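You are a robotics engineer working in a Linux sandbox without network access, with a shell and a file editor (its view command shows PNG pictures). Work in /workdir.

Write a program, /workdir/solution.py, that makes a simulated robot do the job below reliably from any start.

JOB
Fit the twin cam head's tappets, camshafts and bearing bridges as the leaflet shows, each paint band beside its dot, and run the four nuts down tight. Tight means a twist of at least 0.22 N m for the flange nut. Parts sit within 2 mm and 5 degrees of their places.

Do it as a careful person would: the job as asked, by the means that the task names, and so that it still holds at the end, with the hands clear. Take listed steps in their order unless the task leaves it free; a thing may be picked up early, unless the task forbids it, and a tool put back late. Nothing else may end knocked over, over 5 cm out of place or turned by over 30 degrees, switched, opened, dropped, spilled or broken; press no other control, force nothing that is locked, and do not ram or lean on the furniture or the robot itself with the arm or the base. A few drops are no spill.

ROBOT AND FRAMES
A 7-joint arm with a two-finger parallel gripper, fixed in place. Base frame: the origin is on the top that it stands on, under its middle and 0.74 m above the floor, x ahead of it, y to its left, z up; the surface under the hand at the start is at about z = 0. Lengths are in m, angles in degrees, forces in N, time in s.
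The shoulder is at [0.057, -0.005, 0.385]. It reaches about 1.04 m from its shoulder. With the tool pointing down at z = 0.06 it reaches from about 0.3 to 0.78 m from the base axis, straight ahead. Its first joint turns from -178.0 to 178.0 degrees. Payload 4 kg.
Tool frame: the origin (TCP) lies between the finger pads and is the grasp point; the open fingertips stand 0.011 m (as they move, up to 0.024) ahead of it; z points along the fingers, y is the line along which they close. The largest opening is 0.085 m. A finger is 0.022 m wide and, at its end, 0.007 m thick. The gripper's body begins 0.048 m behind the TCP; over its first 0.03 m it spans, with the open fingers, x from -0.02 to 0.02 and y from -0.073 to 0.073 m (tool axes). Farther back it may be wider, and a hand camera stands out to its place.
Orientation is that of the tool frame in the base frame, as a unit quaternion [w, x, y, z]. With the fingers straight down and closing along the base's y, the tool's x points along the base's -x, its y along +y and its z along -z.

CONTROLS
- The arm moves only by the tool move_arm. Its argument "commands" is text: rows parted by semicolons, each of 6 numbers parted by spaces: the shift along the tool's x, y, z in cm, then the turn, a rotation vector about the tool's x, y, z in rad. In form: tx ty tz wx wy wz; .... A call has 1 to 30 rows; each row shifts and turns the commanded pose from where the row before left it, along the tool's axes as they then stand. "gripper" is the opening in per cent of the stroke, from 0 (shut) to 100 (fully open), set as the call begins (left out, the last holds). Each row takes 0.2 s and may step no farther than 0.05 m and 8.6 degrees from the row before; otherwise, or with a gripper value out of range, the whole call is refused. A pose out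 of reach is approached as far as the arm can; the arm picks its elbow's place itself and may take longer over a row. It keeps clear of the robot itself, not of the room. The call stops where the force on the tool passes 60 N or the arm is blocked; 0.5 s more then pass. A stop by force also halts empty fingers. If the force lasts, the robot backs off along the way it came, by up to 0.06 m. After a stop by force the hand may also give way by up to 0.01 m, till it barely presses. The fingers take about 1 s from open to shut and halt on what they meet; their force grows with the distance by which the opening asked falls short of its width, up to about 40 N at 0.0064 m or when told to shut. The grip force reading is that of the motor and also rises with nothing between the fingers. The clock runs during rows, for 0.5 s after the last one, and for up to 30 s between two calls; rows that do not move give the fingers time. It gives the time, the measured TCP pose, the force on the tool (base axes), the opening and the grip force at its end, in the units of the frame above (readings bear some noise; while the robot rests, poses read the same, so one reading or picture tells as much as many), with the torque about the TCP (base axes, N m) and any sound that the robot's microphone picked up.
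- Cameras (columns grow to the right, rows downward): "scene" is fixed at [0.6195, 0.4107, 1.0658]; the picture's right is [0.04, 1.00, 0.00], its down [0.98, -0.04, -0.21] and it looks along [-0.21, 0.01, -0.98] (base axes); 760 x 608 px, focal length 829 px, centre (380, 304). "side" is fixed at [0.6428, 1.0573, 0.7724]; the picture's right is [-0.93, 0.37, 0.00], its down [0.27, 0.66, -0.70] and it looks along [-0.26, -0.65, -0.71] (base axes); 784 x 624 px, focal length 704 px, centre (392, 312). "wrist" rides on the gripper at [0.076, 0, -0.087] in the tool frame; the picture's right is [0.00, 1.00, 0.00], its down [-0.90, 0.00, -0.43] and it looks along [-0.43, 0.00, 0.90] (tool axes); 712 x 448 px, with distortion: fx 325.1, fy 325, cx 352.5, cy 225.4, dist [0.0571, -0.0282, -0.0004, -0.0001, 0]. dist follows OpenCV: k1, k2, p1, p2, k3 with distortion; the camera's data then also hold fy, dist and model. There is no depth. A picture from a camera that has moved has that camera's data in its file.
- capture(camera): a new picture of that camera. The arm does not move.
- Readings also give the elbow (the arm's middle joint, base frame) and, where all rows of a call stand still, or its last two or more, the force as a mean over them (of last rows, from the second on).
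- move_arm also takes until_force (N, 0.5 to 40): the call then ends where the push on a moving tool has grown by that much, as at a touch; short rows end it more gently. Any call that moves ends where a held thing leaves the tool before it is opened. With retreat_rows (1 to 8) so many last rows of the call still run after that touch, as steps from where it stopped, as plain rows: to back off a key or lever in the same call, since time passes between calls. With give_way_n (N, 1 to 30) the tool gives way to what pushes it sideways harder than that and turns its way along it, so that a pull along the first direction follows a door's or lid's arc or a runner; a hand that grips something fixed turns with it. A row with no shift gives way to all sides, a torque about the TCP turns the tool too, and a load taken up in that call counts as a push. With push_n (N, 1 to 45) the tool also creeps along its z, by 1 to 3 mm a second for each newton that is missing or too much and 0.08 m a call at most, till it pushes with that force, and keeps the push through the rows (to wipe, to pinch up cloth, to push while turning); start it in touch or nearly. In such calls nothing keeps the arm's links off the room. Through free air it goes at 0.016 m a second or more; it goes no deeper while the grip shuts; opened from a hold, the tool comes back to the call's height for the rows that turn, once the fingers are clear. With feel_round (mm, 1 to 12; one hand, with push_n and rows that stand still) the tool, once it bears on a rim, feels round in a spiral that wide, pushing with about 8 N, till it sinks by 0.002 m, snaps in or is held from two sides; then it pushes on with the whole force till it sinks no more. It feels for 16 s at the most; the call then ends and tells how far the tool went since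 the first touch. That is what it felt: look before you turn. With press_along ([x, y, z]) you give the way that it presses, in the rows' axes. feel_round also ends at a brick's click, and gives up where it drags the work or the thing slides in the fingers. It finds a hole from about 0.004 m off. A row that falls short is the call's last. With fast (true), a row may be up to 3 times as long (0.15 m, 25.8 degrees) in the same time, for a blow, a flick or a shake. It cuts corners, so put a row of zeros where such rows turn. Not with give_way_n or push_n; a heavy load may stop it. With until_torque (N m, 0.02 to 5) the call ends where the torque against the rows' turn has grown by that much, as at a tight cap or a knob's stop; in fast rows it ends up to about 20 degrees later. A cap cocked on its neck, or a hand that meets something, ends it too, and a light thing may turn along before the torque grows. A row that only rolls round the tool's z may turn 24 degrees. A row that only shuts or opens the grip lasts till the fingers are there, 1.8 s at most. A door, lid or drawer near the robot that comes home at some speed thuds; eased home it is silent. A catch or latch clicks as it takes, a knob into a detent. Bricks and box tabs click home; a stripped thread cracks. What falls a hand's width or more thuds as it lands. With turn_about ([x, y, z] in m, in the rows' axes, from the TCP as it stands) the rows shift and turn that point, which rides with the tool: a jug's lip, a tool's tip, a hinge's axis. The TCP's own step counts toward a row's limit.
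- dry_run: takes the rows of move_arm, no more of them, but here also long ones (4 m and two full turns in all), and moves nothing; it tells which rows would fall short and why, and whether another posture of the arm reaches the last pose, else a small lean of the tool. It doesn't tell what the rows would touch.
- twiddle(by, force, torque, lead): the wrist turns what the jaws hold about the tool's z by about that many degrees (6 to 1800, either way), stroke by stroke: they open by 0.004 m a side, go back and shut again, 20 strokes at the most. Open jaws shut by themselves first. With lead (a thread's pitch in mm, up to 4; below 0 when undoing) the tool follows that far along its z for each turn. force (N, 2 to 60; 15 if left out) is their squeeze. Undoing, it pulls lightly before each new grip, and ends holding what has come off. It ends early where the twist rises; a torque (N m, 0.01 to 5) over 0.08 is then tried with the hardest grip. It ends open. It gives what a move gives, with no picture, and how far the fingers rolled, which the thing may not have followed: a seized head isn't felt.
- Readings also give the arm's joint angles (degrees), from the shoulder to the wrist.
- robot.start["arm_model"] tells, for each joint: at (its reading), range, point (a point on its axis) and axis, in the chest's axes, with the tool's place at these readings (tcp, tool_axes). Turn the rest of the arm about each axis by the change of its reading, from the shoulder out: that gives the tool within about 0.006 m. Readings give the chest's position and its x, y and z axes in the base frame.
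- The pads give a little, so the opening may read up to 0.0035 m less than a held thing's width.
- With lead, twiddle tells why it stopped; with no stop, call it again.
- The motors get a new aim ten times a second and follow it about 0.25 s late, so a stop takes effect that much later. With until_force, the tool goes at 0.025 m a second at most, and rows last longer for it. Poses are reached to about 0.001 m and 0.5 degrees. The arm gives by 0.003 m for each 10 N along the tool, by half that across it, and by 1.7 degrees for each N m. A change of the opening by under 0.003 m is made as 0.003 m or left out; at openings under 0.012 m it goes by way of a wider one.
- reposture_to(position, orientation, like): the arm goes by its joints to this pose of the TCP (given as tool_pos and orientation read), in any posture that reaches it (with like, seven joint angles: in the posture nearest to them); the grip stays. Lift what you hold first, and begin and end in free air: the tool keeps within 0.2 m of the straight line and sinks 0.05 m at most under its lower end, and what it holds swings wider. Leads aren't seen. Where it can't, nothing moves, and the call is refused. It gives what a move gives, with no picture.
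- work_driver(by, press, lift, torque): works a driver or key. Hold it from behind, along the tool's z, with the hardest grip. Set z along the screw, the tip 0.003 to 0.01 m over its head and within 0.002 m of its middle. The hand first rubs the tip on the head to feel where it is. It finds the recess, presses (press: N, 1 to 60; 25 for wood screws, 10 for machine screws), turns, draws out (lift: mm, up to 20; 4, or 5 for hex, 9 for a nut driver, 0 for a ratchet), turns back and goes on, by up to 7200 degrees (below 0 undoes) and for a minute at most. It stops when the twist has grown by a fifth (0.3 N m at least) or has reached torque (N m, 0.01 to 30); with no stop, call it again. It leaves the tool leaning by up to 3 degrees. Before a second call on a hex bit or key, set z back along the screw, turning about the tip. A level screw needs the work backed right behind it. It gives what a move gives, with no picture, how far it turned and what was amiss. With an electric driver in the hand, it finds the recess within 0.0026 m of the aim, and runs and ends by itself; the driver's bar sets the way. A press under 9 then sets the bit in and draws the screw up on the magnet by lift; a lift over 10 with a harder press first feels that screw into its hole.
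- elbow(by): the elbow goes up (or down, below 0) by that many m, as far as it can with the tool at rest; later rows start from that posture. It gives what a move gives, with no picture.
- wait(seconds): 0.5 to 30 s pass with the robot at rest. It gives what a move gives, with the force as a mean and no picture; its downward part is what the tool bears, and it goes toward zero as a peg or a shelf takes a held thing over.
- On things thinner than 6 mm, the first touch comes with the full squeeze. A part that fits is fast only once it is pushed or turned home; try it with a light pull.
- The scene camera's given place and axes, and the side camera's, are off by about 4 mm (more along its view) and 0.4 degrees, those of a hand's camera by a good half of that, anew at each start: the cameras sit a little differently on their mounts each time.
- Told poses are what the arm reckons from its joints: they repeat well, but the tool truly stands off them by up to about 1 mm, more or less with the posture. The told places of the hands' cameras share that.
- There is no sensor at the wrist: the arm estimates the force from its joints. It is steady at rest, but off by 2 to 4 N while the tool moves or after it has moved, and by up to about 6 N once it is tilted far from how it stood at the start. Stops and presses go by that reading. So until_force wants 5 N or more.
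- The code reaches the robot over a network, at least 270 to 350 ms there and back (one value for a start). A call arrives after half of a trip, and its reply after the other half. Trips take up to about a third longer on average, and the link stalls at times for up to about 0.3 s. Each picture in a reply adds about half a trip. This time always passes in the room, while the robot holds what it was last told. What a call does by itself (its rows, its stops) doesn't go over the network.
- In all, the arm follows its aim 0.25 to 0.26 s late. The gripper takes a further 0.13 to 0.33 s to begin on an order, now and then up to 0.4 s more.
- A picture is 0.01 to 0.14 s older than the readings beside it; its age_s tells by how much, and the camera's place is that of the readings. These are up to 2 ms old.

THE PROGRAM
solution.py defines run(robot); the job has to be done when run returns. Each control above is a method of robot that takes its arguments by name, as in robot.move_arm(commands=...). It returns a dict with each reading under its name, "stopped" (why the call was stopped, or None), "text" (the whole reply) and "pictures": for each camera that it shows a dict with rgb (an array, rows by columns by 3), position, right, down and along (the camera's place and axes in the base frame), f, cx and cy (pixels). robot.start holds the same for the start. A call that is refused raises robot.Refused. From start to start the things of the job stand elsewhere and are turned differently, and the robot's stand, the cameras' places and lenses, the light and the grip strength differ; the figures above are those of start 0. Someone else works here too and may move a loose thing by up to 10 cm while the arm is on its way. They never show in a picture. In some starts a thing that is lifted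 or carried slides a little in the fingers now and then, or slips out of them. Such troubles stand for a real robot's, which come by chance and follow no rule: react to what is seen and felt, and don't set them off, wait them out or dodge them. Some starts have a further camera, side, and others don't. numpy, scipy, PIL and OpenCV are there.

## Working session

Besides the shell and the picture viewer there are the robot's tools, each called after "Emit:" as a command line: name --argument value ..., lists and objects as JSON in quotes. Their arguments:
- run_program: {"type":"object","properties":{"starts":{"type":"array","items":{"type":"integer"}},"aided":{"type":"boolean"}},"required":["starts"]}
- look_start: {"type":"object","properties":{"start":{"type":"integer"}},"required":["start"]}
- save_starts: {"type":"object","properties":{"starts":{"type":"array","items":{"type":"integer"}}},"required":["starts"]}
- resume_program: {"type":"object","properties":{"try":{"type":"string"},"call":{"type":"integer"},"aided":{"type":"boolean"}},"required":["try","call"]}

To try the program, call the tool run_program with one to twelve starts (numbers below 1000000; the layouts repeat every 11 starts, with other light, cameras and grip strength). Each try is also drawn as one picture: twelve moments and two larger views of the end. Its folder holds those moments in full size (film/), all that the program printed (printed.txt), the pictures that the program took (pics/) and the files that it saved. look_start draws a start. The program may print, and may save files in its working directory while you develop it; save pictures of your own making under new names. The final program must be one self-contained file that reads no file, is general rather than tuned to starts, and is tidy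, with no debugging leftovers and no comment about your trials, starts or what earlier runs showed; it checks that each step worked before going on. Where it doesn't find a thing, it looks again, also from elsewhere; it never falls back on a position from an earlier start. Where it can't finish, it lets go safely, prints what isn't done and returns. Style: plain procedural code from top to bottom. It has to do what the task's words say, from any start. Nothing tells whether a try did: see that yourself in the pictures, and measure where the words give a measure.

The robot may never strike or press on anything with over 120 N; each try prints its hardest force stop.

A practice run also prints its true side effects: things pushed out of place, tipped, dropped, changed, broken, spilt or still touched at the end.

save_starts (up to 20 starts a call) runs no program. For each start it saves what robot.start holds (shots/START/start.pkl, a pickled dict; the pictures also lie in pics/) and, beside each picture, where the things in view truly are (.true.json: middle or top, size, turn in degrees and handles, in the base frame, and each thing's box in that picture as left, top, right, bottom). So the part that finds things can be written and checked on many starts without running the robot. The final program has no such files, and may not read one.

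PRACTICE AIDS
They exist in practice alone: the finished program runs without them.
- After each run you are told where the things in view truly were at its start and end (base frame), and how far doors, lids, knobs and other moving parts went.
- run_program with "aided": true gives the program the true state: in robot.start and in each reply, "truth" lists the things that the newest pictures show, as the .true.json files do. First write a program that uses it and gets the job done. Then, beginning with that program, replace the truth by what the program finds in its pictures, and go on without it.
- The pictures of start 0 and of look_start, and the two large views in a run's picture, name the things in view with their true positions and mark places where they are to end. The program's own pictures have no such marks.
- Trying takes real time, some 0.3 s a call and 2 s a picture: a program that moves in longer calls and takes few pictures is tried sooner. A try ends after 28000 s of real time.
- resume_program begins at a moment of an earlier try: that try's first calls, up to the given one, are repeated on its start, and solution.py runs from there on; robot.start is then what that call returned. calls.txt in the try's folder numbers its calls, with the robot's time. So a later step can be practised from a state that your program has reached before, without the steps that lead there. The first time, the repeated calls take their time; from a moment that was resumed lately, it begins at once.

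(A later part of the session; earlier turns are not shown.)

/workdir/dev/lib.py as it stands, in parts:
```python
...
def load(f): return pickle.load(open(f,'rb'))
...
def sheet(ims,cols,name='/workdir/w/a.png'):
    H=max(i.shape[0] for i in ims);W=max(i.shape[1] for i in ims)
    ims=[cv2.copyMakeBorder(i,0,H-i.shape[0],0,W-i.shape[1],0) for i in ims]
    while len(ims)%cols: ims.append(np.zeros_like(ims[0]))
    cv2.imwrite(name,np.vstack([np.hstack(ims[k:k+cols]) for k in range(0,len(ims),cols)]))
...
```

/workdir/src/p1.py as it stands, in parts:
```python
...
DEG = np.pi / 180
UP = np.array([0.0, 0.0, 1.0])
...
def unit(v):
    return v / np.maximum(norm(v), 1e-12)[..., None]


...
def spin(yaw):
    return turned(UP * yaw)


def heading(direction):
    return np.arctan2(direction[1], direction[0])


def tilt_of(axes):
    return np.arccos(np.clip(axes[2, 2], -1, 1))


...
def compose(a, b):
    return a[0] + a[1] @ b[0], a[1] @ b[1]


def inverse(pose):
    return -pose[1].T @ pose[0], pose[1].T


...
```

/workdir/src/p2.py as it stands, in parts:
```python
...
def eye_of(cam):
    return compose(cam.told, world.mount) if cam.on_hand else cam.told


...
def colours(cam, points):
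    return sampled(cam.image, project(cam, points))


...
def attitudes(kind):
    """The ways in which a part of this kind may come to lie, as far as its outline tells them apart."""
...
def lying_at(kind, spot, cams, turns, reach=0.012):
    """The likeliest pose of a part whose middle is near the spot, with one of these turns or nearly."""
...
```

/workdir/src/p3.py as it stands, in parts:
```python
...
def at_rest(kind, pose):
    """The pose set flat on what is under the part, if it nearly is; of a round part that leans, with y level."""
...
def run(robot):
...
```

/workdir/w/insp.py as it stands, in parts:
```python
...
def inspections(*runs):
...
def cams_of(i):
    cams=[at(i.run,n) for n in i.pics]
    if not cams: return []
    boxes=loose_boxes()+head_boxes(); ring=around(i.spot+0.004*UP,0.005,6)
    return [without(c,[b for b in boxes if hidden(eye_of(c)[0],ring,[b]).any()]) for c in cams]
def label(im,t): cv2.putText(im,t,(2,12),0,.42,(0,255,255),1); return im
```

```bash
cd /workdir && sed -n '421,$p' src/p3.py
```

```text
        if (workable(tool) and room_at(tool, option.width + RELEASE, points) > (0.002 if shaft else 0.008)
                and (shaft or on_bare_table(hull_of(kind, rest)) and (not option.rank or can_go_on(kind, rest, points)))
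                and reachable(tool)):
            return rest
    return None


def plan_aside(thing):
    """The cheapest way to set a part down nearer to upright, or where it can be turned so. None if there is none."""
    points = clutter_round(thing)
    rims = [box((centre * [1, 1, 0], axes), *ranges, (TRAY_FLOOR, TRAY_RIM)) for (centre, axes), (x, y, _) in world.pans
            for ranges in [((-x, x), (s * y, s * y)) for s in (-1, 1)] + [((s * x, s * x), (-y, y)) for s in (-1, 1)]]
    rims, own = surface_points(rims), surface_points(part_boxes(thing.kind, thing.pose))
    options, failures = sorted(turning_grips(thing), key=lambda option: option.price), 0
    for least, play, obstacles in ((0.002, 0.012, np.vstack([points, rims])), (0.0005, 0.007, points)):
        for option in options:
            option.gap = option.width + play
            if (workable(option.tool) and room_at(option.tool, option.gap, obstacles) > least
                    and clearance(option.tool, option.gap, own) > 0 and reachable(option.tool)):
                option.rest = rest_for(thing.kind, option, np.vstack([points, rims]))
                if option.rest:
                    return option
    return None


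# ---------------------------------------------------------------- picking and placing

def holding():
    return world.held is not None and arm.gap > world.width - 0.005


def grasp(kind, pose, tool, width):
    """Lower the open jaws over a part and shut them. Tells whether it is in the hand."""
    gap = arm.gap
    if lower_to(tool) < 0.003:
        set_jaws(0)
        if abs(arm.gap - width) < 0.0025:
            world.kind, world.width, world.held = kind, width, compose(inverse(arm.pose), pose)
            return True
        set_jaws(gap)
    world.balked.append(tool)
    return False


def pick(thing, plan):
    """Take an upright thing as planned. Tells whether it is in the hand."""
    kind, pose, cams = thing.kind, plan.take, []
    free = freedom(x=0.005, y=0.005, z=0.0005, yaw=0.05 * (PARTS[kind].shape != 'tappet'))
    if abs(arm.gap - opening(kind)) > 0.002:
        set_jaws(opening(kind))
    if not travel(aloft(compose(pose, plan.grip))):
        return False
    for height in (0.028 + PARTS[kind].bite, 0.0):
        cams.append(snapshot())
        seen = fit(kind, pose, cams, free, (0.006, 0.003, 0.002, 0.0012))
        if convincing(seen, cams[-1]) and norm(seen.shift[:3]) < 0.008:
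            pose = at_height(seen.pose, pose[0][2]) if abs(seen.shift[2]) < 0.002 else seen.pose
        elif not thing.stray:
            return False
        if height and move(raised(compose(pose, plan.grip), height)):
            return False
    return grasp(kind, pose, compose(pose, plan.grip), PARTS[kind].width)


def let_go():
    set_jaws(world.width + RELEASE)
    world.held = None
    move(raised(arm.aim, 0.04))


def set_down(tool):
    """Carry what is held to this pose of the tool and let go where it touches. Tells whether it was carried there."""
    if not travel(aloft(tool)) or not holding():
        return False
    lower_to(raised(tool, 0.02), 14)
    lower_to(raised(tool, -0.004), 6)
    let_go()
    return True


def set_aside(thing):
    """Move a part that cannot be fitted as it lies. Returns the pose in which it was left, or None."""
    plan = plan_aside(thing)
    if not plan:
        world.balked.append(thing.pose)
        return None
    set_jaws(plan.gap)
    if not travel(aloft(plan.tool)):
        world.balked.append(plan.tool)
        return None
    lower_to(raised(plan.tool, 0.02), 14)
    if grasp(thing.kind, plan.pose, plan.tool, plan.width):
        if set_down(compose(plan.rest, inverse(world.held))):
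            return compose(plan.rest, (0 * UP, turned([0, -plan.miss, 0])))
        if holding():
            world.balked.append(plan.tool)
            set_down(plan.tool)
    return None


def measure_held(cam):
    """Update where the part sits in the fingers: a little to one side, or lower down if it has slid."""
    pose = compose(cam.tool, world.held)
    slid = ranked(world.kind, [pose], [cam], np.outer(np.arange(0, 0.016, 0.0005), -UP))[0].pose
    for guess, free in ((pose, freedom(x=0.002, y=0.0003, z=0.0005, pitch=0.005)), (slid, freedom(y=0.0003, z=0.002))):
        seen = fit(world.kind, guess, [cam], free, (0.002, 0.0015, 0.0012))
        if seen.count > 14 and seen.share > 0.7 and abs(seen.shift[0]) < 0.0013:
            world.held = compose(inverse(cam.tool), seen.pose)
            return


def tool_for(put):
    return compose(compose(world.head, put), inverse(world.held))


def insert(plan):
    """Lower the held part into its place on the head. Tells whether it went far enough to be let go."""
    part = PARTS[world.kind]
    for _ in range(3):
        if not travel(aloft(tool_for(plan.put))) or not holding():
            return False
        cam = snapshot()
        measure_held(cam)
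        if not track_head(cam):
            if find_head():
                continue
            return False
        if move(raised(tool_for(plan.put), part.entry + 0.016)) or not holding():
            return False
        if not track_head(snapshot()):
            continue
        seat = tool_for(plan.put)
        goal = at_height(seat, compose(plan.put, plan.grip)[0][2] + part.short)
        lower_to(raised(seat, part.entry + 0.005), 8)
        for push in (lambda: lower_to(goal, 8), lambda: lower_to(goal, 18), lambda: feel_in(goal)):
            if not holding():
                return False
            if push() < part.slack + max(seat[0][2] - goal[0][2], 0):
                return True
    return False


def height_over(kind, place):
    """How far a part stands above its place on the head, or None if it does not show there."""
    cam = snapshot()
    world.fitted.append((kind, place))
    track_head(cam)
    world.fitted.pop()
    seen = fit(kind, compose(world.head, place), [cam], freedom(x=0.0003, y=0.0003, z=0.005), (0.006, 0.003, 0.002, 0.0012))
    return seen.shift[2] if seen.count > 15 and seen.share > 0.55 else None


def press(kind, plan):
    """Press on a part's place with the shut fingers. Returns how far above that place they meet something."""
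    top, axes = compose(world.head, compose(plan.put, (0 * UP, plan.grip[1])))
    tips = corners_of(finger_boxes((0 * UP, axes), 0))
    tips = tips[tips[:, 2] < tips[:, 2].min() + 0.001].mean(0)
    tool = top + PARTS[kind].width / 2 * UP * (PARTS[kind].shape == 'camshaft') - tips, axes
    set_jaws(0)
    if not travel(aloft(tool)):
        return None
    lower_to(raised(tool, 0.015), 14)
    over = lower_to(raised(tool, -0.008), 16) - 0.008
    move(raised(arm.aim, 0.04))
    return over


def seated(kind, plan):
    """Whether the part is seen at its place, or else felt there once it has been pressed down."""
    for measure in (lambda: height_over(kind, plan.put), lambda: press(kind, plan)):
        over = measure()
        if over is not None and -0.003 < over < 0.0016:
            return True
    return False


# ---------------------------------------------------------------- the nuts

def find_nut(guess):
    """Where the nut stands on its stud and how its flats are turned, or None."""
    cam = snapshot()
    turns = [spun(guess, yaw * DEG) for yaw in range(0, 60, 6)]
    guess = ranked('nut', turns, [cam], grid_of((0.009, 0.009, 0), (0.0005, 0.0005, 1)))[0].pose
    seen = fit('nut', guess, [cam], freedom(x=0.002, y=0.002, yaw=0.2), (0.0015, 0.0012, 0.001))
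    return seen.pose if seen.count > 20 and seen.share > 0.6 and looks_like('nut', seen.pose, cam) else None


def find_nut_again(place, height):
    """Find the head anew, which may have been dragged along, and look for the nut on its stud."""
    if not find_head():
        return None
    tool = grip_on(at_height(compose(world.head, place), height))
    travel(aloft(tool))
    move(raised(tool, 0.012))
    return find_nut(at_height(compose(world.head, place), height))


def grip_on(nut):
    """The tool's pose on two flats of the nut, with the wrist wound back for a stroke."""
    yaw = yaw_and_lean(arm.aim[1])[0] + ROLL - wrist_roll()
    yaw -= (yaw - heading(nut[1][:, 0])) % (60 * DEG)
    return nut[0] + UP * (tip_length(PARTS['nut'].width) - PARTS['nut'].bite), attitude(yaw)


def on_flats():
    return abs(arm.gap - 0.0129) < 0.0009


def stroke():
    """Turn the gripped nut as far as the wrist goes. Tells whether it resisted till its corners spread the jaws."""
    if roll_by(-ROLL - wrist_roll(), -0.001, until_torque=0.22):
        for _ in range(10):
            if on_flats() and wrist_roll() > -ROLL - 10 * DEG:
                roll_by(-4 * DEG, 0)
    return not on_flats() and arm.gap > PARTS['nut'].width


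def run_down(place):
    """Turn the nut down its stud, stroke by stroke, and tighten it. Tells whether it is tight; None if it is not there."""
    nut, deeper, tight = compose(world.head, place), 0.0, False
    set_jaws(opening('nut'))
    for _ in range(20):
        roll_by(roll_of(grip_on(nut)) - wrist_roll(), 0.005)
        nut = find_nut(nut) or find_nut_again(place, nut[0][2])
        if nut is None:
            return None
        move(raised(grip_on(nut), -deeper))
        set_jaws(0)
        if on_flats():
            before = wrist_roll()
            tight = stroke()
            angle = wrist_roll() - before
            nut = spun(at_height(nut, max(nut[0][2] + PITCH * angle / (2 * np.pi), NUT_TOP)), angle)
        if not tight and not on_flats():
            deeper += 0.0008 if arm.gap < PARTS['nut'].width else -0.0008
        set_jaws(opening('nut'))
        if tight:
            break
    move(raised(arm.aim, 0.035))
    return tight


# ---------------------------------------------------------------- the job

def steps():
    """The leaflet's steps: each part and its place on the head."""
    sides = ('inlet', CAM_LINE), ('exhaust', -CAM_LINE)
    for side, y in sides:
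        for x in BORES:
            yield side + ' tappet', (vec(x, y, TAPPET_TOP), EYE)
    for side, y in sides:
        yield side + ' camshaft', (vec(0, y, SADDLE), EYE)
    for x in (-PEDESTAL, PEDESTAL):
        yield 'bridge', (vec(x, 0, BRIDGE_TOP), spin(90 * DEG))
    for x in (-PEDESTAL, PEDESTAL):
        for y in (-STUD_LINE, STUD_LINE):
            yield 'nut', (vec(x, y, STUD_TOP - LEAD_IN + NUT_HEIGHT), EYE)


def next_part(kind):
    """Of the loose parts of this kind, one that has given least trouble: a stray first, else the nearest to the head."""
    return min(loose(kind), key=lambda thing: (sum(norm(tool[0] - thing.pose[0]) < 0.035 for tool in world.balked) // 2,
                                               not thing.stray, norm(thing.pose[0] - world.head[0])))


def deliver(kind, plan):
    """Fit the held part, or take it back if it will not go in. Tells whether that worked; None if the part is astray."""
    tool = arm.pose
    if insert(plan):
        let_go()
    elif holding():
        world.balked.append(tool)
        set_down(tool)
    world.held = None
    if norm((arm.pose[0] - compose(world.head, plan.put)[0])[:2]) > 0.03:
        return None
    return run_down(plan.put) if kind == 'nut' else seated(kind, plan) or None


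def fit_part(kind, place, wanted):
    """Fetch one of the wanted parts of this kind and fit it at its place. Tells whether that worked."""
    if not loose(kind):
        find_part(kind, world.trays.get(PARTS[kind].tray, world.head[0]), wanted)
    for _ in range(14):
        if not loose(kind):
            break
        thing = next_part(kind)
        forget(thing)
        near, plan = middle_of(kind, thing.pose), upright(thing) and plan_for(thing, place)
        if plan and pick(thing, plan):
            done = deliver(kind, plan)
            if done is not None:
                world.fitted.append((kind, at_height(plan.put, NUT_TOP) if kind == 'nut' else plan.put))
                return done
            near = arm.pose[0]
        elif not plan and world.places is not None:
            rest = set_aside(thing)
            if rest and inspect(kind, middle_of(kind, rest), rest):
                continue
            near = middle_of(kind, rest) if rest else arm.pose[0] if world.held else near
        world.held = None
        find_part(kind, near * [1, 1, 0], wanted)
    return False


def do_job(todo):
    if not learn_camera():
        return
    find_trays()
    survey_trays()
    while todo:
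        kind, place = todo[0]
        if not fit_part(kind, place, sum(other == kind for other, _ in todo)):
            return
        todo.pop(0)


def run(robot):
    arm.robot, arm.bias = robot, np.zeros(3)
    take_reading(robot.start)
    camera = told_pose(robot.start['pictures']['wrist'])
    arm.camera = CAMERA, arm.pose[1].T @ camera[1]
    arm.bias = arm.pose[0] - compose(camera, inverse(arm.camera))[0]
    take_reading(robot.start)
    reset_aim()
    vars(world).update(head=None, fitted=[], loose=[], driver=[], trays={}, pans=[], homes={}, balked=[],
                       easel=np.zeros((0, 3)), places=None, room=None, kind=None, width=0.0,
                       held=None, mount=(np.zeros(3), EYE), balance=np.ones(3, np.float32))
    todo = list(steps())
    try:
        do_job(todo)
    except robot.Refused as refusal:
        print('The robot refused a call: %s' % refusal)
    if holding():
        lower_to(at_height(arm.aim, 0.02))
        let_go()
    move(at_height(arm.aim, 0.25))
    for kind, place in todo:
        print('Not done: the %s at x = %.0f mm, y = %.0f mm on the head.' % (kind, *1000 * place[0][:2]))
```

```bash
cd /workdir && cat w/insp.py w/t53.py dev/x_slip.py dev/o_tap.py dev/tail.py dev/sm.sh dev/lib.py; ls runs; ls dev w | head -150
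```

```text
exec(open('/workdir/w/drops.py').read())
def inspections(*runs):
    out=[]
    for run in runs:
        cur=None
        for l in open('/workdir/runs/%s/log.txt'%run):
            m=re.search(r'> inspect (.*?) \[(.*?)\]',l)
            if m: cur=SimpleNamespace(run=run,kind=m.group(1),spot=vec(*m.group(2).split())/1000,pics=[],expected='<' in l[m.end():])
            m=re.search(r'#(\d+) pic wrist',l)
            if m and cur: cur.pics.append(int(m.group(1)))
            m=re.search(r'INSPECT .*? #(\d+) got (.*) truth ?(?:\[(.*?)\] y(\S+) tilt(\S+))?',l)
            if m:
                cur.n=int(m.group(1)); cur.got=m.group(2); cur.c=vec(*m.group(3).split())/1000 if m.group(3) else None
                cur.tilt=int(m.group(5)) if m.group(3) else None; cur.yaw=float(m.group(4)) if m.group(3) else None
                cur.real=cur.c is not None and norm(cur.c-cur.spot)<0.03
                out.append(cur); cur=None
    return out
def cams_of(i):
    cams=[at(i.run,n) for n in i.pics]
    if not cams: return []
    boxes=loose_boxes()+head_boxes(); ring=around(i.spot+0.004*UP,0.005,6)
    return [without(c,[b for b in boxes if hidden(eye_of(c)[0],ring,[b]).any()]) for c in cams]
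def label(im,t): cv2.putText(im,t,(2,12),0,.42,(0,255,255),1); return im
exec(open('/workdir/w/insp.py').read())
import sys
ims=[]
for i in inspections(*sys.argv[4:]):
    if sys.argv[1] in i.kind and i.real:
        cams=cams_of(i); row=[crop(c,i.c,float(sys.argv[2]),int(sys.argv[3])) for c in cams]
        row+=[np.zeros_like(row[0])]*(4-len(row)); label(row[0],'%s#%d t%d'%(i.run[9:],i.n,i.tilt)); ims+=row
sheet(ims,12)
# practice: let go of parts on the way, then leave the rest to the program
def truth_near(kind, p, r=0.12):
    truth = DEV.truth if hasattr(DEV, 'truth') else []
    truth = truth['things'] if isinstance(truth, dict) else truth
    name = {'nut': 'flange nut', 'bridge': 'bearing bridge'}.get(kind, kind)
    ts = sorted([t for t in truth if t['name'] == name], key=lambda t: norm(vec(*t['centre']) - p))
    return ' '.join('%s y%.0f tilt%d' % (vec(*t['centre']) * 1000, t['yaw'], t.get('tilt', -1)) for t in ts[:1])
_keep = Spy.keep
def keep(self, name, kw, r):
    if name == 'capture' and 'truth' in r: DEV.truth = r['truth']
    _keep(self, name, kw, r)
Spy.keep = keep
_inspect2 = inspect
def inspect(kind, spot, expected=None):
    ok = _inspect2(kind, spot, expected)
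    got = world.loose[-1].pose if ok else None
    log('INSPECT', kind, '#%d' % DEV.n, 'got', ok and '%s tilt%.0f' % (middle_of(kind, got) * 1000, tilt_of(got[1]) / DEG), 'truth', truth_near(kind, spot))
    return ok
_insert2 = insert
def insert(plan):
    if DEV.drop:
        DEV.drop = False; rng = DEV.rng
        a, b = aloft(arm.aim), aloft(tool_for(plan.put))
        yaw, lean = yaw_and_lean(a[1])
        new = lean + vec(rng.uniform(-25, 25), rng.uniform(-25, 25)) * DEG * (0.3 if 'cam' in world.kind else 1)
        p = a[0] + rng.uniform(0.05, 1.0) * (b[0] - a[0])
        travel(drawn_in((p, attitude(yaw, new))))
        set_jaws(0.05); log('DROP', world.kind, show(p)); world.held = None
        move((arm.aim[0], attitude(yaw, lean)))
        return False
    return _insert2(plan)
def do_job(todo):
    DEV.rng = np.random.default_rng(SEED + int(arm.robot.start['pictures']['scene']['rgb'].sum()) % 100000)
    learn_camera(); find_trays(); survey_trays()
    for k, drop in ORDER:
        kind, place = todo[k]
        DEV.drop = drop
        wanted = len(loose(kind))
        ok = fit_part(kind, place, wanted)
        log('RESULT', kind, ok, 'left', len(loose(kind)), 'of', wanted); print(kind, ok, len(loose(kind)), wanted, end='; ')
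    todo.clear()
SEED = 1; ORDER = [(0, True), (4, True), (1, True), (5, True)]


# ================================================================ development only
import pickle, time, traceback, warnings, sys
warnings.simplefilter('ignore')
np.set_printoptions(precision=1, suppress=True, linewidth=220)
DEV = SimpleNamespace(log=None, n=0, pic=0, clock=0, depth=0, replay=False)
def log(*a):
    print('  ' * DEV.depth + ' '.join(str(x) for x in a), file=DEV.log, flush=True)
def show(v):
    if isinstance(v, tuple) and len(v) == 2 and isinstance(v[1], np.ndarray) and v[1].shape == (3, 3):
        if -0.999999 < v[1][2, 2] < -0.55:
            y, l = yaw_and_lean(v[1]); return '<%s y%.1f l%s>' % (v[0] * 1000, y / DEG, l / DEG)
        if v[1][2, 2] < 0.9999: return '<%s y%.1f tilt%.0f to%.0f>' % (v[0] * 1000, heading(v[1][:, 0]) / DEG, tilt_of(v[1]) / DEG, heading(v[1][:, 2]) / DEG)
        return '<%s y%.1f>' % (v[0] * 1000, heading(v[1][:, 0]) / DEG)
    if isinstance(v, SimpleNamespace):
        if hasattr(v, 'share'):
            return '{%s %s n%d s%.2f m%.2f d%s %s}' % (v.kind, show(v.pose), v.count, v.share, v.match, v.shift[:3] * 1000, v.shift[3:] / DEG)
        if hasattr(v, 'image'): return 'pic%s' % getattr(v, 'n', '?')
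        return '{' + ' '.join('%s=%s' % (k, show(x)) for k, x in vars(v).items()) + '}'
    if isinstance(v, np.ndarray): return str(v * 1000)
    if isinstance(v, (float, np.floating)): return '%.4g' % v
    if isinstance(v, dict): return '..'
    if isinstance(v, list): return '[' + ' '.join(show(x) for x in v[:4]) + ']'
    return str(v)
class Spy:
    def __init__(self, robot):
        self.robot = robot; self.start = robot.start; self.Refused = robot.Refused
        self.f = open('replies.pkl', 'wb') if not DEV.replay else None
        self.keep('start', {}, robot.start)
    def keep(self, name, kw, r):
        if self.f:
            q = dict(r); q['pictures'] = {k: dict(p, rgb=cv2.imencode('.png', p['rgb'], [cv2.IMWRITE_PNG_COMPRESSION, 1])[1]) for k, p in (r.get('pictures') or {}).items()}
            pickle.dump((name, kw, q), self.f); self.f.flush()
    def __getattr__(self, name):
        def call(**kw):
            r = getattr(self.robot, name)(**kw); DEV.n += 1
            self.keep(name, kw, r)
            if name == 'dry_run':
                if 'every row is in reach' not in r['text']: log('#%d dry' % DEV.n, r['text'][:90].replace('\n', ' '))
                return r
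            if name == 'capture': DEV.pic += 1
            else: DEV.clock = r['clock']; DEV.last = r
            return r
        return call
_follow = follow
def follow(poses, **kw):
    out = _follow(poses, **kw); r = DEV.last
    skip = ('chest', 'elbow', 'orientation', 'joint', 'clock', 'tool_pos', 'wrist_force', 'torque', 'finger_gap', 'gripper_force', 'mean force')
    log('#%d t%.1f %dr %s e%s F%s T%.2f g%.1f/%.0f j7 %.0f' % (DEV.n, r['clock'], len(poses), show(arm.pose), (arm.pose[0] - poses[-1][0]) * 1000, arm.force, arm.twist, arm.gap * 1000, r['gripper_force'], arm.last_joint / DEG),
        ' '.join('%s=%s' % (k, show(v)) for k, v in kw.items() if k != 'touching'), ' ; '.join(l[:110] for l in r['text'].split('\n') if not l.startswith(skip)))
    return out
_snapshot = snapshot
def snapshot(name='wrist'):
    before = arm.pose
    cam = _snapshot(name); cam.n = DEV.n
    log('#%d pic %s settle%s e%s' % (DEV.n, name, (arm.pose[0] - before[0]) * 1000, (arm.pose[0] - arm.aim[0]) * 1000))
    if not DEV.replay:
        pickle.dump((DEV.n, {k: v for k, v in vars(world).items()}, {k: v for k, v in vars(arm).items() if k != 'robot'}), DEV.states); DEV.states.flush()
    return cam
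def traced(name, enter=True):
    f = globals()[name]
    def g(*a, **kw):
        caller = sys._getframe(1).f_code.co_name
        if name == 'fit' and caller in ('<listcomp>', 'parts_in', 'head_in', 'pulled_in'): return f(*a, **kw)
        if enter: log('>', name, *[show(x) for x in a]); DEV.depth += 1
        try: out = f(*a, **kw)
        finally: DEV.depth -= enter
        if name in ('parts_in', 'driver_in') and not out: return out
        log('<', name, caller if name == 'fit' else '', show(out))
        return out
    globals()[name] = g
for _n in TRACE_ENTER: traced(_n)
for _n in TRACE_EXIT: traced(_n, False)
_run = run
def run(robot):
    DEV.log = DEV.log or open('log.txt', 'w'); t0 = time.time()
    if not DEV.replay: DEV.states = open('states.pkl', 'wb')
    try:
        _run(Spy(robot))
    except Exception:
        log(traceback.format_exc()); print(traceback.format_exc()[-600:])
    log('END mount', world.mount[0] * 1000, turn_of(world.mount[1]) / DEG * 10, 'balance', world.balance * 100)
    print('robot time %.0f, calls %d, pics %d, real %.0f' % (DEV.clock, DEV.n, DEV.pic, time.time() - t0))
#!/bin/bash
# summary of recovery logs
for r in "$@"; do echo "== $r"; grep -E "DROP|INSPECT|RESULT|< hollowness|< plan_aside|< suspects|< press|Error|Traceback|< seated False" runs/$r/log.txt | sed -E 's/^ +//; s/pose=.*tool=/tool=/; s/stance=.*gap=/gap=/' | cut -c1-${W:-210}; done
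import pickle, glob, json, time
for f in ('p1','p2','p3'): exec(compile(open('/workdir/src/%s.py'%f).read(),f,'exec'))
np.set_printoptions(precision=4, suppress=True, linewidth=200)
def load(f): return pickle.load(open(f,'rb'))
arm.bias=np.zeros(3); world.mount=(np.zeros(3),np.eye(3)); world.balance=np.ones(3,np.float32); world.fitted=[]; world.held=None; world.pans=[]; world.balked=[]; world.homes={}; world.easel=np.zeros((0,3))
def truth_of(s):
    T={}
    for f in glob.glob(f'/workdir/shots/{s}/pics/*.true.json'):
        for t in json.load(open(f))['things']: T[(t['name'],tuple(t['centre']))]=t
    return list(T.values())
def draw(cam,things,name=None,sc=2):
    im=np.nan_to_num(cam.image,nan=128).clip(0,255).astype(np.uint8)[:,:,::-1]; im=cv2.resize(im,None,fx=sc,fy=sc,interpolation=cv2.INTER_CUBIC)
    for k,pose in things:
        for u,v in project(cam,outline_of(k,pose,cam)[:,0]): cv2.circle(im,(int(round((u+.5)*sc-.5)),int(round((v+.5)*sc-.5))),1,(0,255,255),-1)
    if name: cv2.imwrite(name,im)
    return im
def cam_from(f,gap=None):
    p=load(f); arm.pose=(p['p'],p['R']); arm.gap=p.get('gap',0.0852) if gap is None else gap
    return camera_of(p,True)
def stream(f):
    out=[]
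    with open(f,'rb') as h:
        while True:
            try: out.append(pickle.load(h))
            except EOFError: return out
import warnings; warnings.simplefilter('ignore')
_cache={}
def run_data(run):
    if run not in _cache: _cache[run]=(stream('/workdir/runs/%s/replies.pkl'%run),{s[0]:s for s in stream('/workdir/runs/%s/states.pkl'%run)})
    return _cache[run]
def decoded(p): return dict(p,rgb=cv2.imdecode(p['rgb'],cv2.IMREAD_COLOR))
def at(run,n):
    """restore world/arm as at picture n and return its cam"""
    R,S=run_data(run); vars(world).update(S[n][1]); vars(arm).update(S[n][2])
    name,p=list(R[n][2]['pictures'].items())[0]
    return camera_of(decoded(p),name=='wrist')
def raw(run,n): return list(map(decoded,run_data(run)[0][n][2]['pictures'].values()))[0]['rgb']
def sheet(ims,cols,name='/workdir/w/a.png'):
    H=max(i.shape[0] for i in ims);W=max(i.shape[1] for i in ims)
    ims=[cv2.copyMakeBorder(i,0,H-i.shape[0],0,W-i.shape[1],0) for i in ims]
    while len(ims)%cols: ims.append(np.zeros_like(ims[0]))
    cv2.imwrite(name,np.vstack([np.hstack(ims[k:k+cols]) for k in range(0,len(ims),cols)]))
def sh(t): return '{%s %s y%.1f n%d s%.2f m%.2f d%s %s}'%(t.kind,(t.pose[0]*1000).round(1),heading(t.pose[1][:,0])/DEG,t.count,t.share,t.match,(t.shift[:3]*1000).round(1),(t.shift[3:]/DEG).round(1))
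002_start2
003_start0
004_start0
005_start0
006_start0
007_start0
008_start0
009_start0
010_start11
011_start0
012_start0
012_start2
013_start0
013_start2
014_start0
014_start2
014_start6
014_start9
015_start0
015_start2
015_start7
015_start9
016_start1
016_start10
016_start13
016_start18
016_start3
016_start4
016_start5
016_start8
017_start20
017_start21
017_start22
017_start23
017_start24
017_start25
017_start26
017_start27
017_start28
017_start29
017_start30
017_start31
018_start0
018_start1
018_start2
018_start3
018_start4
018_start5
018_start6
018_start7
018_start8
018_start9
019_start10
019_start27
019_start30
019_start31
020_start0
020_start2
020_start9
dev:
base0.py
base1.py
build.py
e1.py
e2.py
e3.py
e4.py
e5.py
e6.py
e7.py
e8.py
ed.py
lib.py
mont.py
o_tap.py
off.py
pics.py
sm.sh
smoke.py
tail.py
x_deep.py
x_drop.py
x_offset.py
x_short.py
x_slip.py

w:
a.png
b.png
ba.pkl
c.png
drops.py
i_0.png
i_1.png
i_10.png
i_11.png
i_2.png
i_3.png
i_4.png
i_5.png
i_6.png
i_7.png
i_8.png
i_9.png
insp.py
m0.png
m1.png
m2.png
mount0.pkl
smoke
src_v14
src_v16
src_v19
src_v20
t1.py
t10.py
t11.py
t12.py
t13.py
t14.py
t15.py
t16.py
t17.py
t18.py
t19.py
t2.py
t20.py
t21.py
t22.py
t23.py
t24.py
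t25.py
t26.py
t27.py
t28.py
t29.py
t3.py
t30.py
t31.py
t4.py
t40.py
t41.py
t42.py
t43.py
t44.py
t45.py
t46.py
t47.py
t48.py
t5.py
t50.py
t51.py
t52.py
t53.py
t6.py
t7.py
t8.py
t9.py
v_b0.png
v_b1.png
v_b2.png
v_g0.png
v_g1.png
v_g2.png
v_g3.png
```

```bash
cd /workdir && cat w/drops.py | head -60; W=250 dev/sm.sh 020_start0 020_start9 | grep -v hollowness | cut -c1-200 | head -90
```

```text
exec(open('/workdir/dev/lib.py').read())
import re,ast
def drops():
    out=[]
    for s in range(10):
        run='018_start%d'%s; last=None
        for l in open('/workdir/runs/%s/log.txt'%run):
            if l.startswith('DROP'):
                last=ast.literal_eval(l.split('truth',1)[1].strip())
            if l.startswith('VIEWS'):
                kind=re.match(r'VIEWS (.*?) \[',l).group(1); pics=ast.literal_eval(l[l.rindex('['):].strip())
                out.append(SimpleNamespace(run=run,kind=kind,t=last[0],c=vec(*last[0]['centre']),pics=pics))
    return out
def crop(cam,c,half,size):
    u,v=project(cam,c); s=half*cam.focus[0]/norm(eye_of(cam)[0]-c)
    M=np.array([[size/2/s,0,size/2-u*size/2/s],[0,size/2/s,size/2-v*size/2/s]])
    return cv2.warpAffine(np.nan_to_num(cam.image,nan=128).clip(0,255).astype(np.uint8)[:,:,::-1],M,(size,size),flags=cv2.INTER_CUBIC)
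def draw_whole(cam,kind,pose,c,half,size):
    u,v=project(cam,c); s=half*cam.focus[0]/norm(eye_of(cam)[0]-c); im=crop(cam,c,half,size)
    for p in project(cam,outline_of(kind,pose,cam,True)[:,0]):
        q=(p-(u,v))*size/2/s+size/2; cv2.circle(im,(int(round(q[0])),int(round(q[1]))),1,(0,255,255),-1)
    return im
== 020_start0
DROP inlet tappet [322.2 256.9 170. ]
< suspects  [[337.4 261.3  14.6] [174.2 320.8  16. ] [443.5 317.7  78. ]]
INSPECT inlet tappet #50 got [336.9 260.   14. ] tilt90 truth [335. 261.  14.] y-170 tilt90
< plan_aside  {price=28.05 tool=<[337.3 257.7  27.1] y98.2 l[10. -0.]> width=0.028 rank=1 miss=0 gap=0.04 rest=<[523.4 -57.3  14. ] y0.0 tilt90 to0>}
INSPECT inlet tappet #78 got [511.4 -59.8  14. ] tilt90 truth [511. -59.  14.] y90 tilt90
< plan_aside  {price=9.267 tool=<[522.5 -59.8  27.2] y0.0 l[-40.   0.]> width=0.028 rank=0 miss=0.1745 gap=0.04 rest=<[513.5 -57.3  26.1] y0.0 tilt10 to0>}
INSPECT inlet tappet #105 got [512.6 -56.9  12. ] tilt0 truth [512. -56.  12.] y11 tilt0
RESULT inlet tappet True left 3 of 4
DROP exhaust tappet [363.3 232.4 170. ]
< suspects  [[347.6 227.3  16.4]]
INSPECT exhaust tappet #158 got [347.9 226.6  17. ] tilt90 truth [348. 227.  17.] y40 tilt90
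< plan_aside  {price=9.267 tool=<[353.7 220.   32.2] y-49.0 l[-30.   0.]> width=0.024 rank=0 miss=0.1745 gap=0.036 rest=<[512.9 -56.4  25.7] y30.0 tilt10 to30>}
INSPECT exhaust tappet #183 got [510.4 -58.4  12. ] tilt180 truth [511. -58.  12.] y-161 tilt0
< plan_aside  {price=34.27 tool=<[518.  -54.   27.2] y30.0 l[-30.  -0.]> width=0.024 rank=1 miss=-0.1745 gap=0.036 rest=<[521.3 -51.5  11.8] y30.0 tilt100 to30>}
INSPECT exhaust tappet #219 got [512.2 -57.1  12. ] tilt90 truth [513. -57.  12.] y120 tilt90
< plan_aside  {price=9.267 tool=<[519.8 -52.7  27.2] y30.0 l[-30.  -0.]> width=0.024 rank=0 miss=0.1745 gap=0.036 rest=<[512.9 -56.4  25.7] y30.0 tilt10 to30>}
INSPECT exhaust tappet #244 got [512.3 -57.9  12. ] tilt0 truth 
RESULT exhaust tappet True left 3 of 4
DROP inlet tappet [338.1 225.3 170. ]
INSPECT inlet tappet #296 got [346.1 214.5  17. ] tilt0 truth [346. 215.  17.] y93 tilt0
RESULT inlet tappet True left 2 of 3
DROP exhaust tappet [376.6 168.3 170. ]
< suspects  [[327.6 270.   10. ] [341.  323.2  72. ]]
INSPECT exhaust tappet #347 got [327.1 271.   12. ] tilt90 truth [328. 272.  12.] y-161 tilt90
< plan_aside  {price=29.88 tool=<[328.5 265.7  28.9] y105.0 l[10. -0.]> width=0.024 rank=1 miss=0 gap=0.036 rest=<[521.7 -57.4  12. ] y0.0 tilt90 to0>}
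INSPECT exhaust tappet #372 got [511.2 -58.9  12. ] tilt90 truth [511. -58.  12.] y90 tilt90
< plan_aside  {price=9.267 tool=<[520.  -58.9  27.2] y0.0 l[-30.   0.]> width=0.024 rank=0 miss=0.1745 gap=0.036 rest=<[511.5 -56.3  25.7] y30.0 tilt10 to30>}
INSPECT exhaust tappet #397 got [508.6 -57.3  12. ] tilt180 truth [509. -57.  12.] y155 tilt0
< plan_aside  {price=34.27 tool=<[516.2 -52.9  27.2] y30.0 l[-30.  -0.]> width=0.024 rank=1 miss=-0.1745 gap=0.036 rest=<[520.  -51.5  11.8] y30.0 tilt100 to30>}
INSPECT exhaust tappet #433 got [509.2 -56.7  12. ] tilt90 truth [510. -56.  12.] y120 tilt90
< plan_aside  {price=9.267 tool=<[516.8 -52.3  27.2] y30.0 l[-30.  -0.]> width=0.024 rank=0 miss=0.1745 gap=0.036 rest=<[511.5 -56.3  25.7] y30.0 tilt10 to30>}
INSPECT exhaust tappet #458 got [507.  -57.6  12. ] tilt0 truth 
RESULT exhaust tappet True left 2 of 3
== 020_start9
DROP inlet tappet [491.6 -96.  170. ]
INSPECT inlet tappet #50 got [ 510.5 -154.    12. ] tilt0 truth [ 510. -154.   12.] y156 tilt0
RESULT inlet tappet True left 3 of 4
DROP exhaust tappet [498.9 -94.8 170. ]
INSPECT exhaust tappet #103 got [ 479.5 -144.8   12. ] tilt0 truth [ 479. -145.   12.] y150 tilt180
RESULT exhaust tappet True left 3 of 4
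DROP inlet tappet [ 608.7 -221.6  170. ]
INSPECT inlet tappet #157 got [ 598.1 -260.4   22. ] tilt155 truth [ 599. -261.   21.] y-176 tilt155
< plan_aside  {price=31.74 tool=<[ 594.5 -263.    38.7] y-144.0 l[-15.   0.]> width=0.028 rank=1 miss=0 gap=0.04 rest=<[441.2 208.6  14. ] y150.0 tilt90 to150>}
INSPECT inlet tappet #185 got [454.3 202.4  14. ] tilt90 truth [454. 201.  14.] y60 tilt90
< plan_aside  {price=8.713 tool=<[442.9 209.   25.1] y-30.0 l[50.  0.]> width=0.028 rank=0 miss=0 gap=0.04 rest=<[451.6 202.6  24.7] y150.0>}
INSPECT inlet tappet #212 got [453.2 201.4  12. ] tilt180 truth [453. 201.  12.] y4 tilt0
< plan_aside  {price=33.82 tool=<[443.1 207.2  25. ] y-30.0 l[50.  0.]> width=0.028 rank=1 miss=0 gap=0.04 rest=<[439.6 202.6  14.3] y0.0 tilt90 to180>}
INSPECT inlet tappet #238 got [452.1 203.1  14. ] tilt90 truth [452. 202.  14.] y90 tilt90
< plan_aside  {price=9.267 tool=<[441.  203.1  27.2] y-0.0 l[40.  0.]> width=0.028 rank=0 miss=0.1745 gap=0.04 rest=<[449.8 203.7  26.1] y150.0 tilt10 to150>}
INSPECT inlet tappet #264 got [451.  200.9  12. ] tilt180 truth [450. 201.  12.] y116 tilt180
< plan_aside  {price=33.82 tool=<[445.2 211.   25. ] y-60.0 l[50.  0.]> width=0.028 rank=1 miss=0 gap=0.04 rest=<[439.6 202.6  14.3] y0.0 tilt90 to180>}
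INSPECT inlet tappet #290 got [452.6 209.1  14. ] tilt90 truth [453. 208.  14.] y90 tilt90
< plan_aside  {price=9.267 tool=<[441.5 209.1  27.2] y-0.0 l[40.  0.]> width=0.028 rank=0 miss=0.1745 gap=0.04 rest=<[449.8 203.7  26.1] y150.0 tilt10 to150>}
INSPECT inlet tappet #316 got False truth [464. 122.  12.] y4 tilt0
INSPECT inlet tappet #338 got [463.7 122.6  12. ] tilt0 truth [464. 122.  12.] y4 tilt0
< press  -0.000348
RESULT inlet tappet True left 2 of 3
DROP exhaust tappet [486.7 -62.1 170. ]
< suspects  [[478.4 -50.2  74. ] [404.2 -34.3  72.5] [235.3 117.8  20.2]]
INSPECT exhaust tappet #395 got [478.4 -50.7  74. ] tilt90 truth [478. -51.  74.] y-169 tilt89
< plan_aside  {price=9.767 tool=<[475.3 -39.2  87.2] y-75.0 l[50.  0.]> width=0.024 rank=0 miss=0.1745 gap=0.036 rest=<[ 474.6 -171.7   25.7] y150.0 tilt10 to150>}
INSPECT exhaust tappet #420 got [ 475.4 -171.1   12. ] tilt180 truth [ 475. -172.   12.] y-176 tilt0
< plan_aside  {price=34.27 tool=<[ 483.  -175.4   27.2] y-30.0 l[-30.  -0.]> width=0.024 rank=1 miss=0.1745 gap=0.036 rest=<[461.7 196.4  11.8] y150.0 tilt100 to-30>}
INSPECT exhaust tappet #450 got [450.5 205.1  12. ] tilt90 truth [450. 205.  12.] y-120 tilt90
< plan_aside  {price=9.767 tool=<[440.2 211.   25.2] y-30.0 l[50.  0.]> width=0.024 rank=0 miss=0.1745 gap=0.036 rest=<[449.6 203.3  25.7] y150.0 tilt10 to150>}
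INSPECT exhaust tappet #476 got [449.2 203.4  12. ] tilt0 truth [449. 203.  12.] y-177 tilt0
RESULT exhaust tappet True left 2 of 3
```

```bash
cd /workdir && cat > w/t54.py <<'E'
exec(open('/workdir/w/insp.py').read())
import sys
data=[]
for i in inspections(*sys.argv[2:]):
    if 'tappet' in i.kind and (i.real or i.c is None) and len(i.pics)>=2:
        cams=cams_of(i); best=lying_at(i.kind,i.spot,cams,attitudes(i.kind))
        pose=at_rest(i.kind,best.pose)
        ends=[]
        for c in cams:
            eye=compose(inverse(pose),eye_of(c))[0]
            for z,sign in ((0.0,-1),(-0.024,1)):
                facing=-sign*unit(eye-z*UP)[2]
                if facing>0.1:
                    s=np.linspace(-0.02,0.02,80); a=heading(eye)
                    pts=(np.stack(np.meshgrid(s,s,[z]),-1)[:,:,0])@spin(a).T
                    ends.append((z,facing,colours(c,pose[0]+pts@pose[1].T)))
        data.append(SimpleNamespace(name='%s#%d'%(i.run[9:],i.n),kind=i.kind,tilt=i.tilt,got=tilt_of(pose[1])/DEG,ends=ends,pose=pose,run=i.run,n=i.n,score=(best.score,best.edges,best.hue)))
        print(data[-1].name,i.kind,i.tilt,round(data[-1].got),np.round(data[-1].score,2),len(cams))
pickle.dump(data,open(sys.argv[1],'wb'))
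E
time python3 w/t54.py w/ends020.pkl 020_start0 020_start9
cat > w/t55.py <<'E'
exec(open('/workdir/w/insp.py').read())
import sys
data=load(sys.argv[1]); ims=[]
for d in data:
    if sys.argv[2] not in d.kind: continue
    row=[]
    for z,f,im in sorted(d.ends,key=lambda e:-e[0])[:5]:
        g=float(sys.argv[3])
        im=cv2.resize((255*(np.nan_to_num(im,nan=128)/255).clip(0,1)**g).astype(np.uint8)[:,:,::-1],(120,120),interpolation=cv2.INTER_CUBIC)
        cv2.putText(im,'%s %.2f'%('T' if z==0 else 'B',f),(2,114),0,.4,(0,255,255),1); row.append(im)
    row+=[np.zeros((120,120,3),np.uint8)]*(5-len(row)); label(row[0],'%s t%s/%d'%(d.name,d.tilt,d.got)); ims+=row
sheet(ims,10)
E
python3 w/t55.py w/ends020.pkl exhaust 0.6
```

```text
0#50 inlet tappet 90 90 [0.99 0.73 0.66] 4
0#78 inlet tappet 90 90 [0.81 0.62 0.45] 4
0#105 inlet tappet 0 0 [1.1  0.85 0.64] 4
0#158 exhaust tappet 90 90 [0.85 0.63 0.55] 4
0#183 exhaust tappet 0 0 [0.98 0.79 0.47] 3
0#219 exhaust tappet 90 90 [1.09 0.81 0.7 ] 3
0#244 exhaust tappet None 0 [1.15 0.79 0.89] 3
0#296 inlet tappet 0 0 [1.1  0.87 0.58] 3
0#347 exhaust tappet 90 90 [0.93 0.67 0.66] 3
0#372 exhaust tappet 90 90 [0.99 0.74 0.63] 3
0#397 exhaust tappet 0 0 [0.97 0.79 0.46] 3
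0#433 exhaust tappet 90 90 [1.06 0.82 0.62] 3
0#458 exhaust tappet None 0 [1.15 0.79 0.89] 3
9#50 inlet tappet 0 0 [1.14 0.88 0.65] 4
9#103 exhaust tappet 180 0 [1.1  0.74 0.9 ] 4
9#157 inlet tappet 155 31 [0.87 0.7  0.42] 4
9#185 inlet tappet 90 90 [1.05 0.77 0.7 ] 4
9#212 inlet tappet 0 0 [1.1  0.84 0.64] 4
9#238 inlet tappet 90 90 [1.06 0.78 0.69] 3
9#264 inlet tappet 180 0 [1.05 0.82 0.56] 3
9#290 inlet tappet 90 90 [1.12 0.78 0.85] 3
9#338 inlet tappet 0 0 [1.12 0.86 0.66] 3
9#395 exhaust tappet 89 90 [0.91 0.65 0.66] 3
9#420 exhaust tappet 0 0 [0.87 0.75 0.31] 3
9#450 exhaust tappet 90 90 [1.08 0.8  0.68] 3
9#476 exhaust tappet 0 0 [0.97 0.78 0.49] 3
real	0m43.541s
user	0m42.786s
sys	0m0.422s
```

View /workdir/w/a.png

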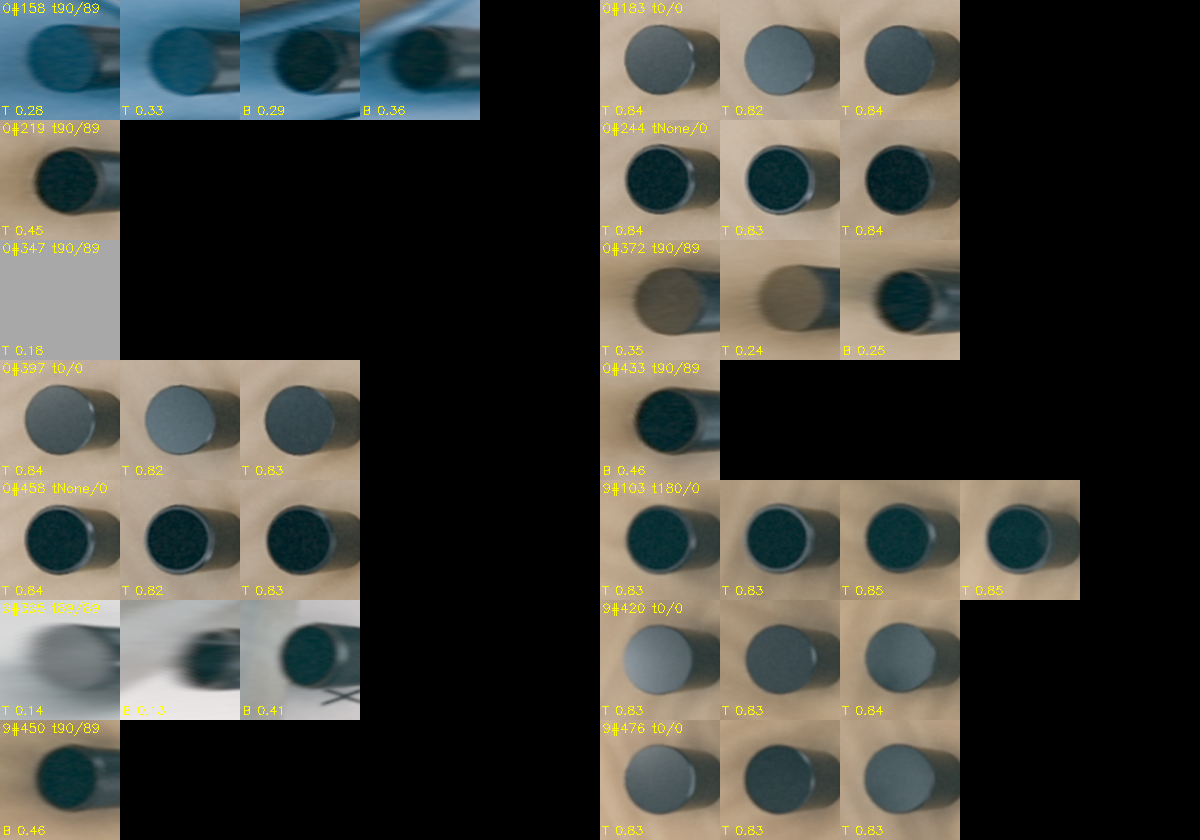

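```bash
cd /workdir && python3 w/t55.py w/ends020.pkl inlet 1.0
```

```text
(no output)
```

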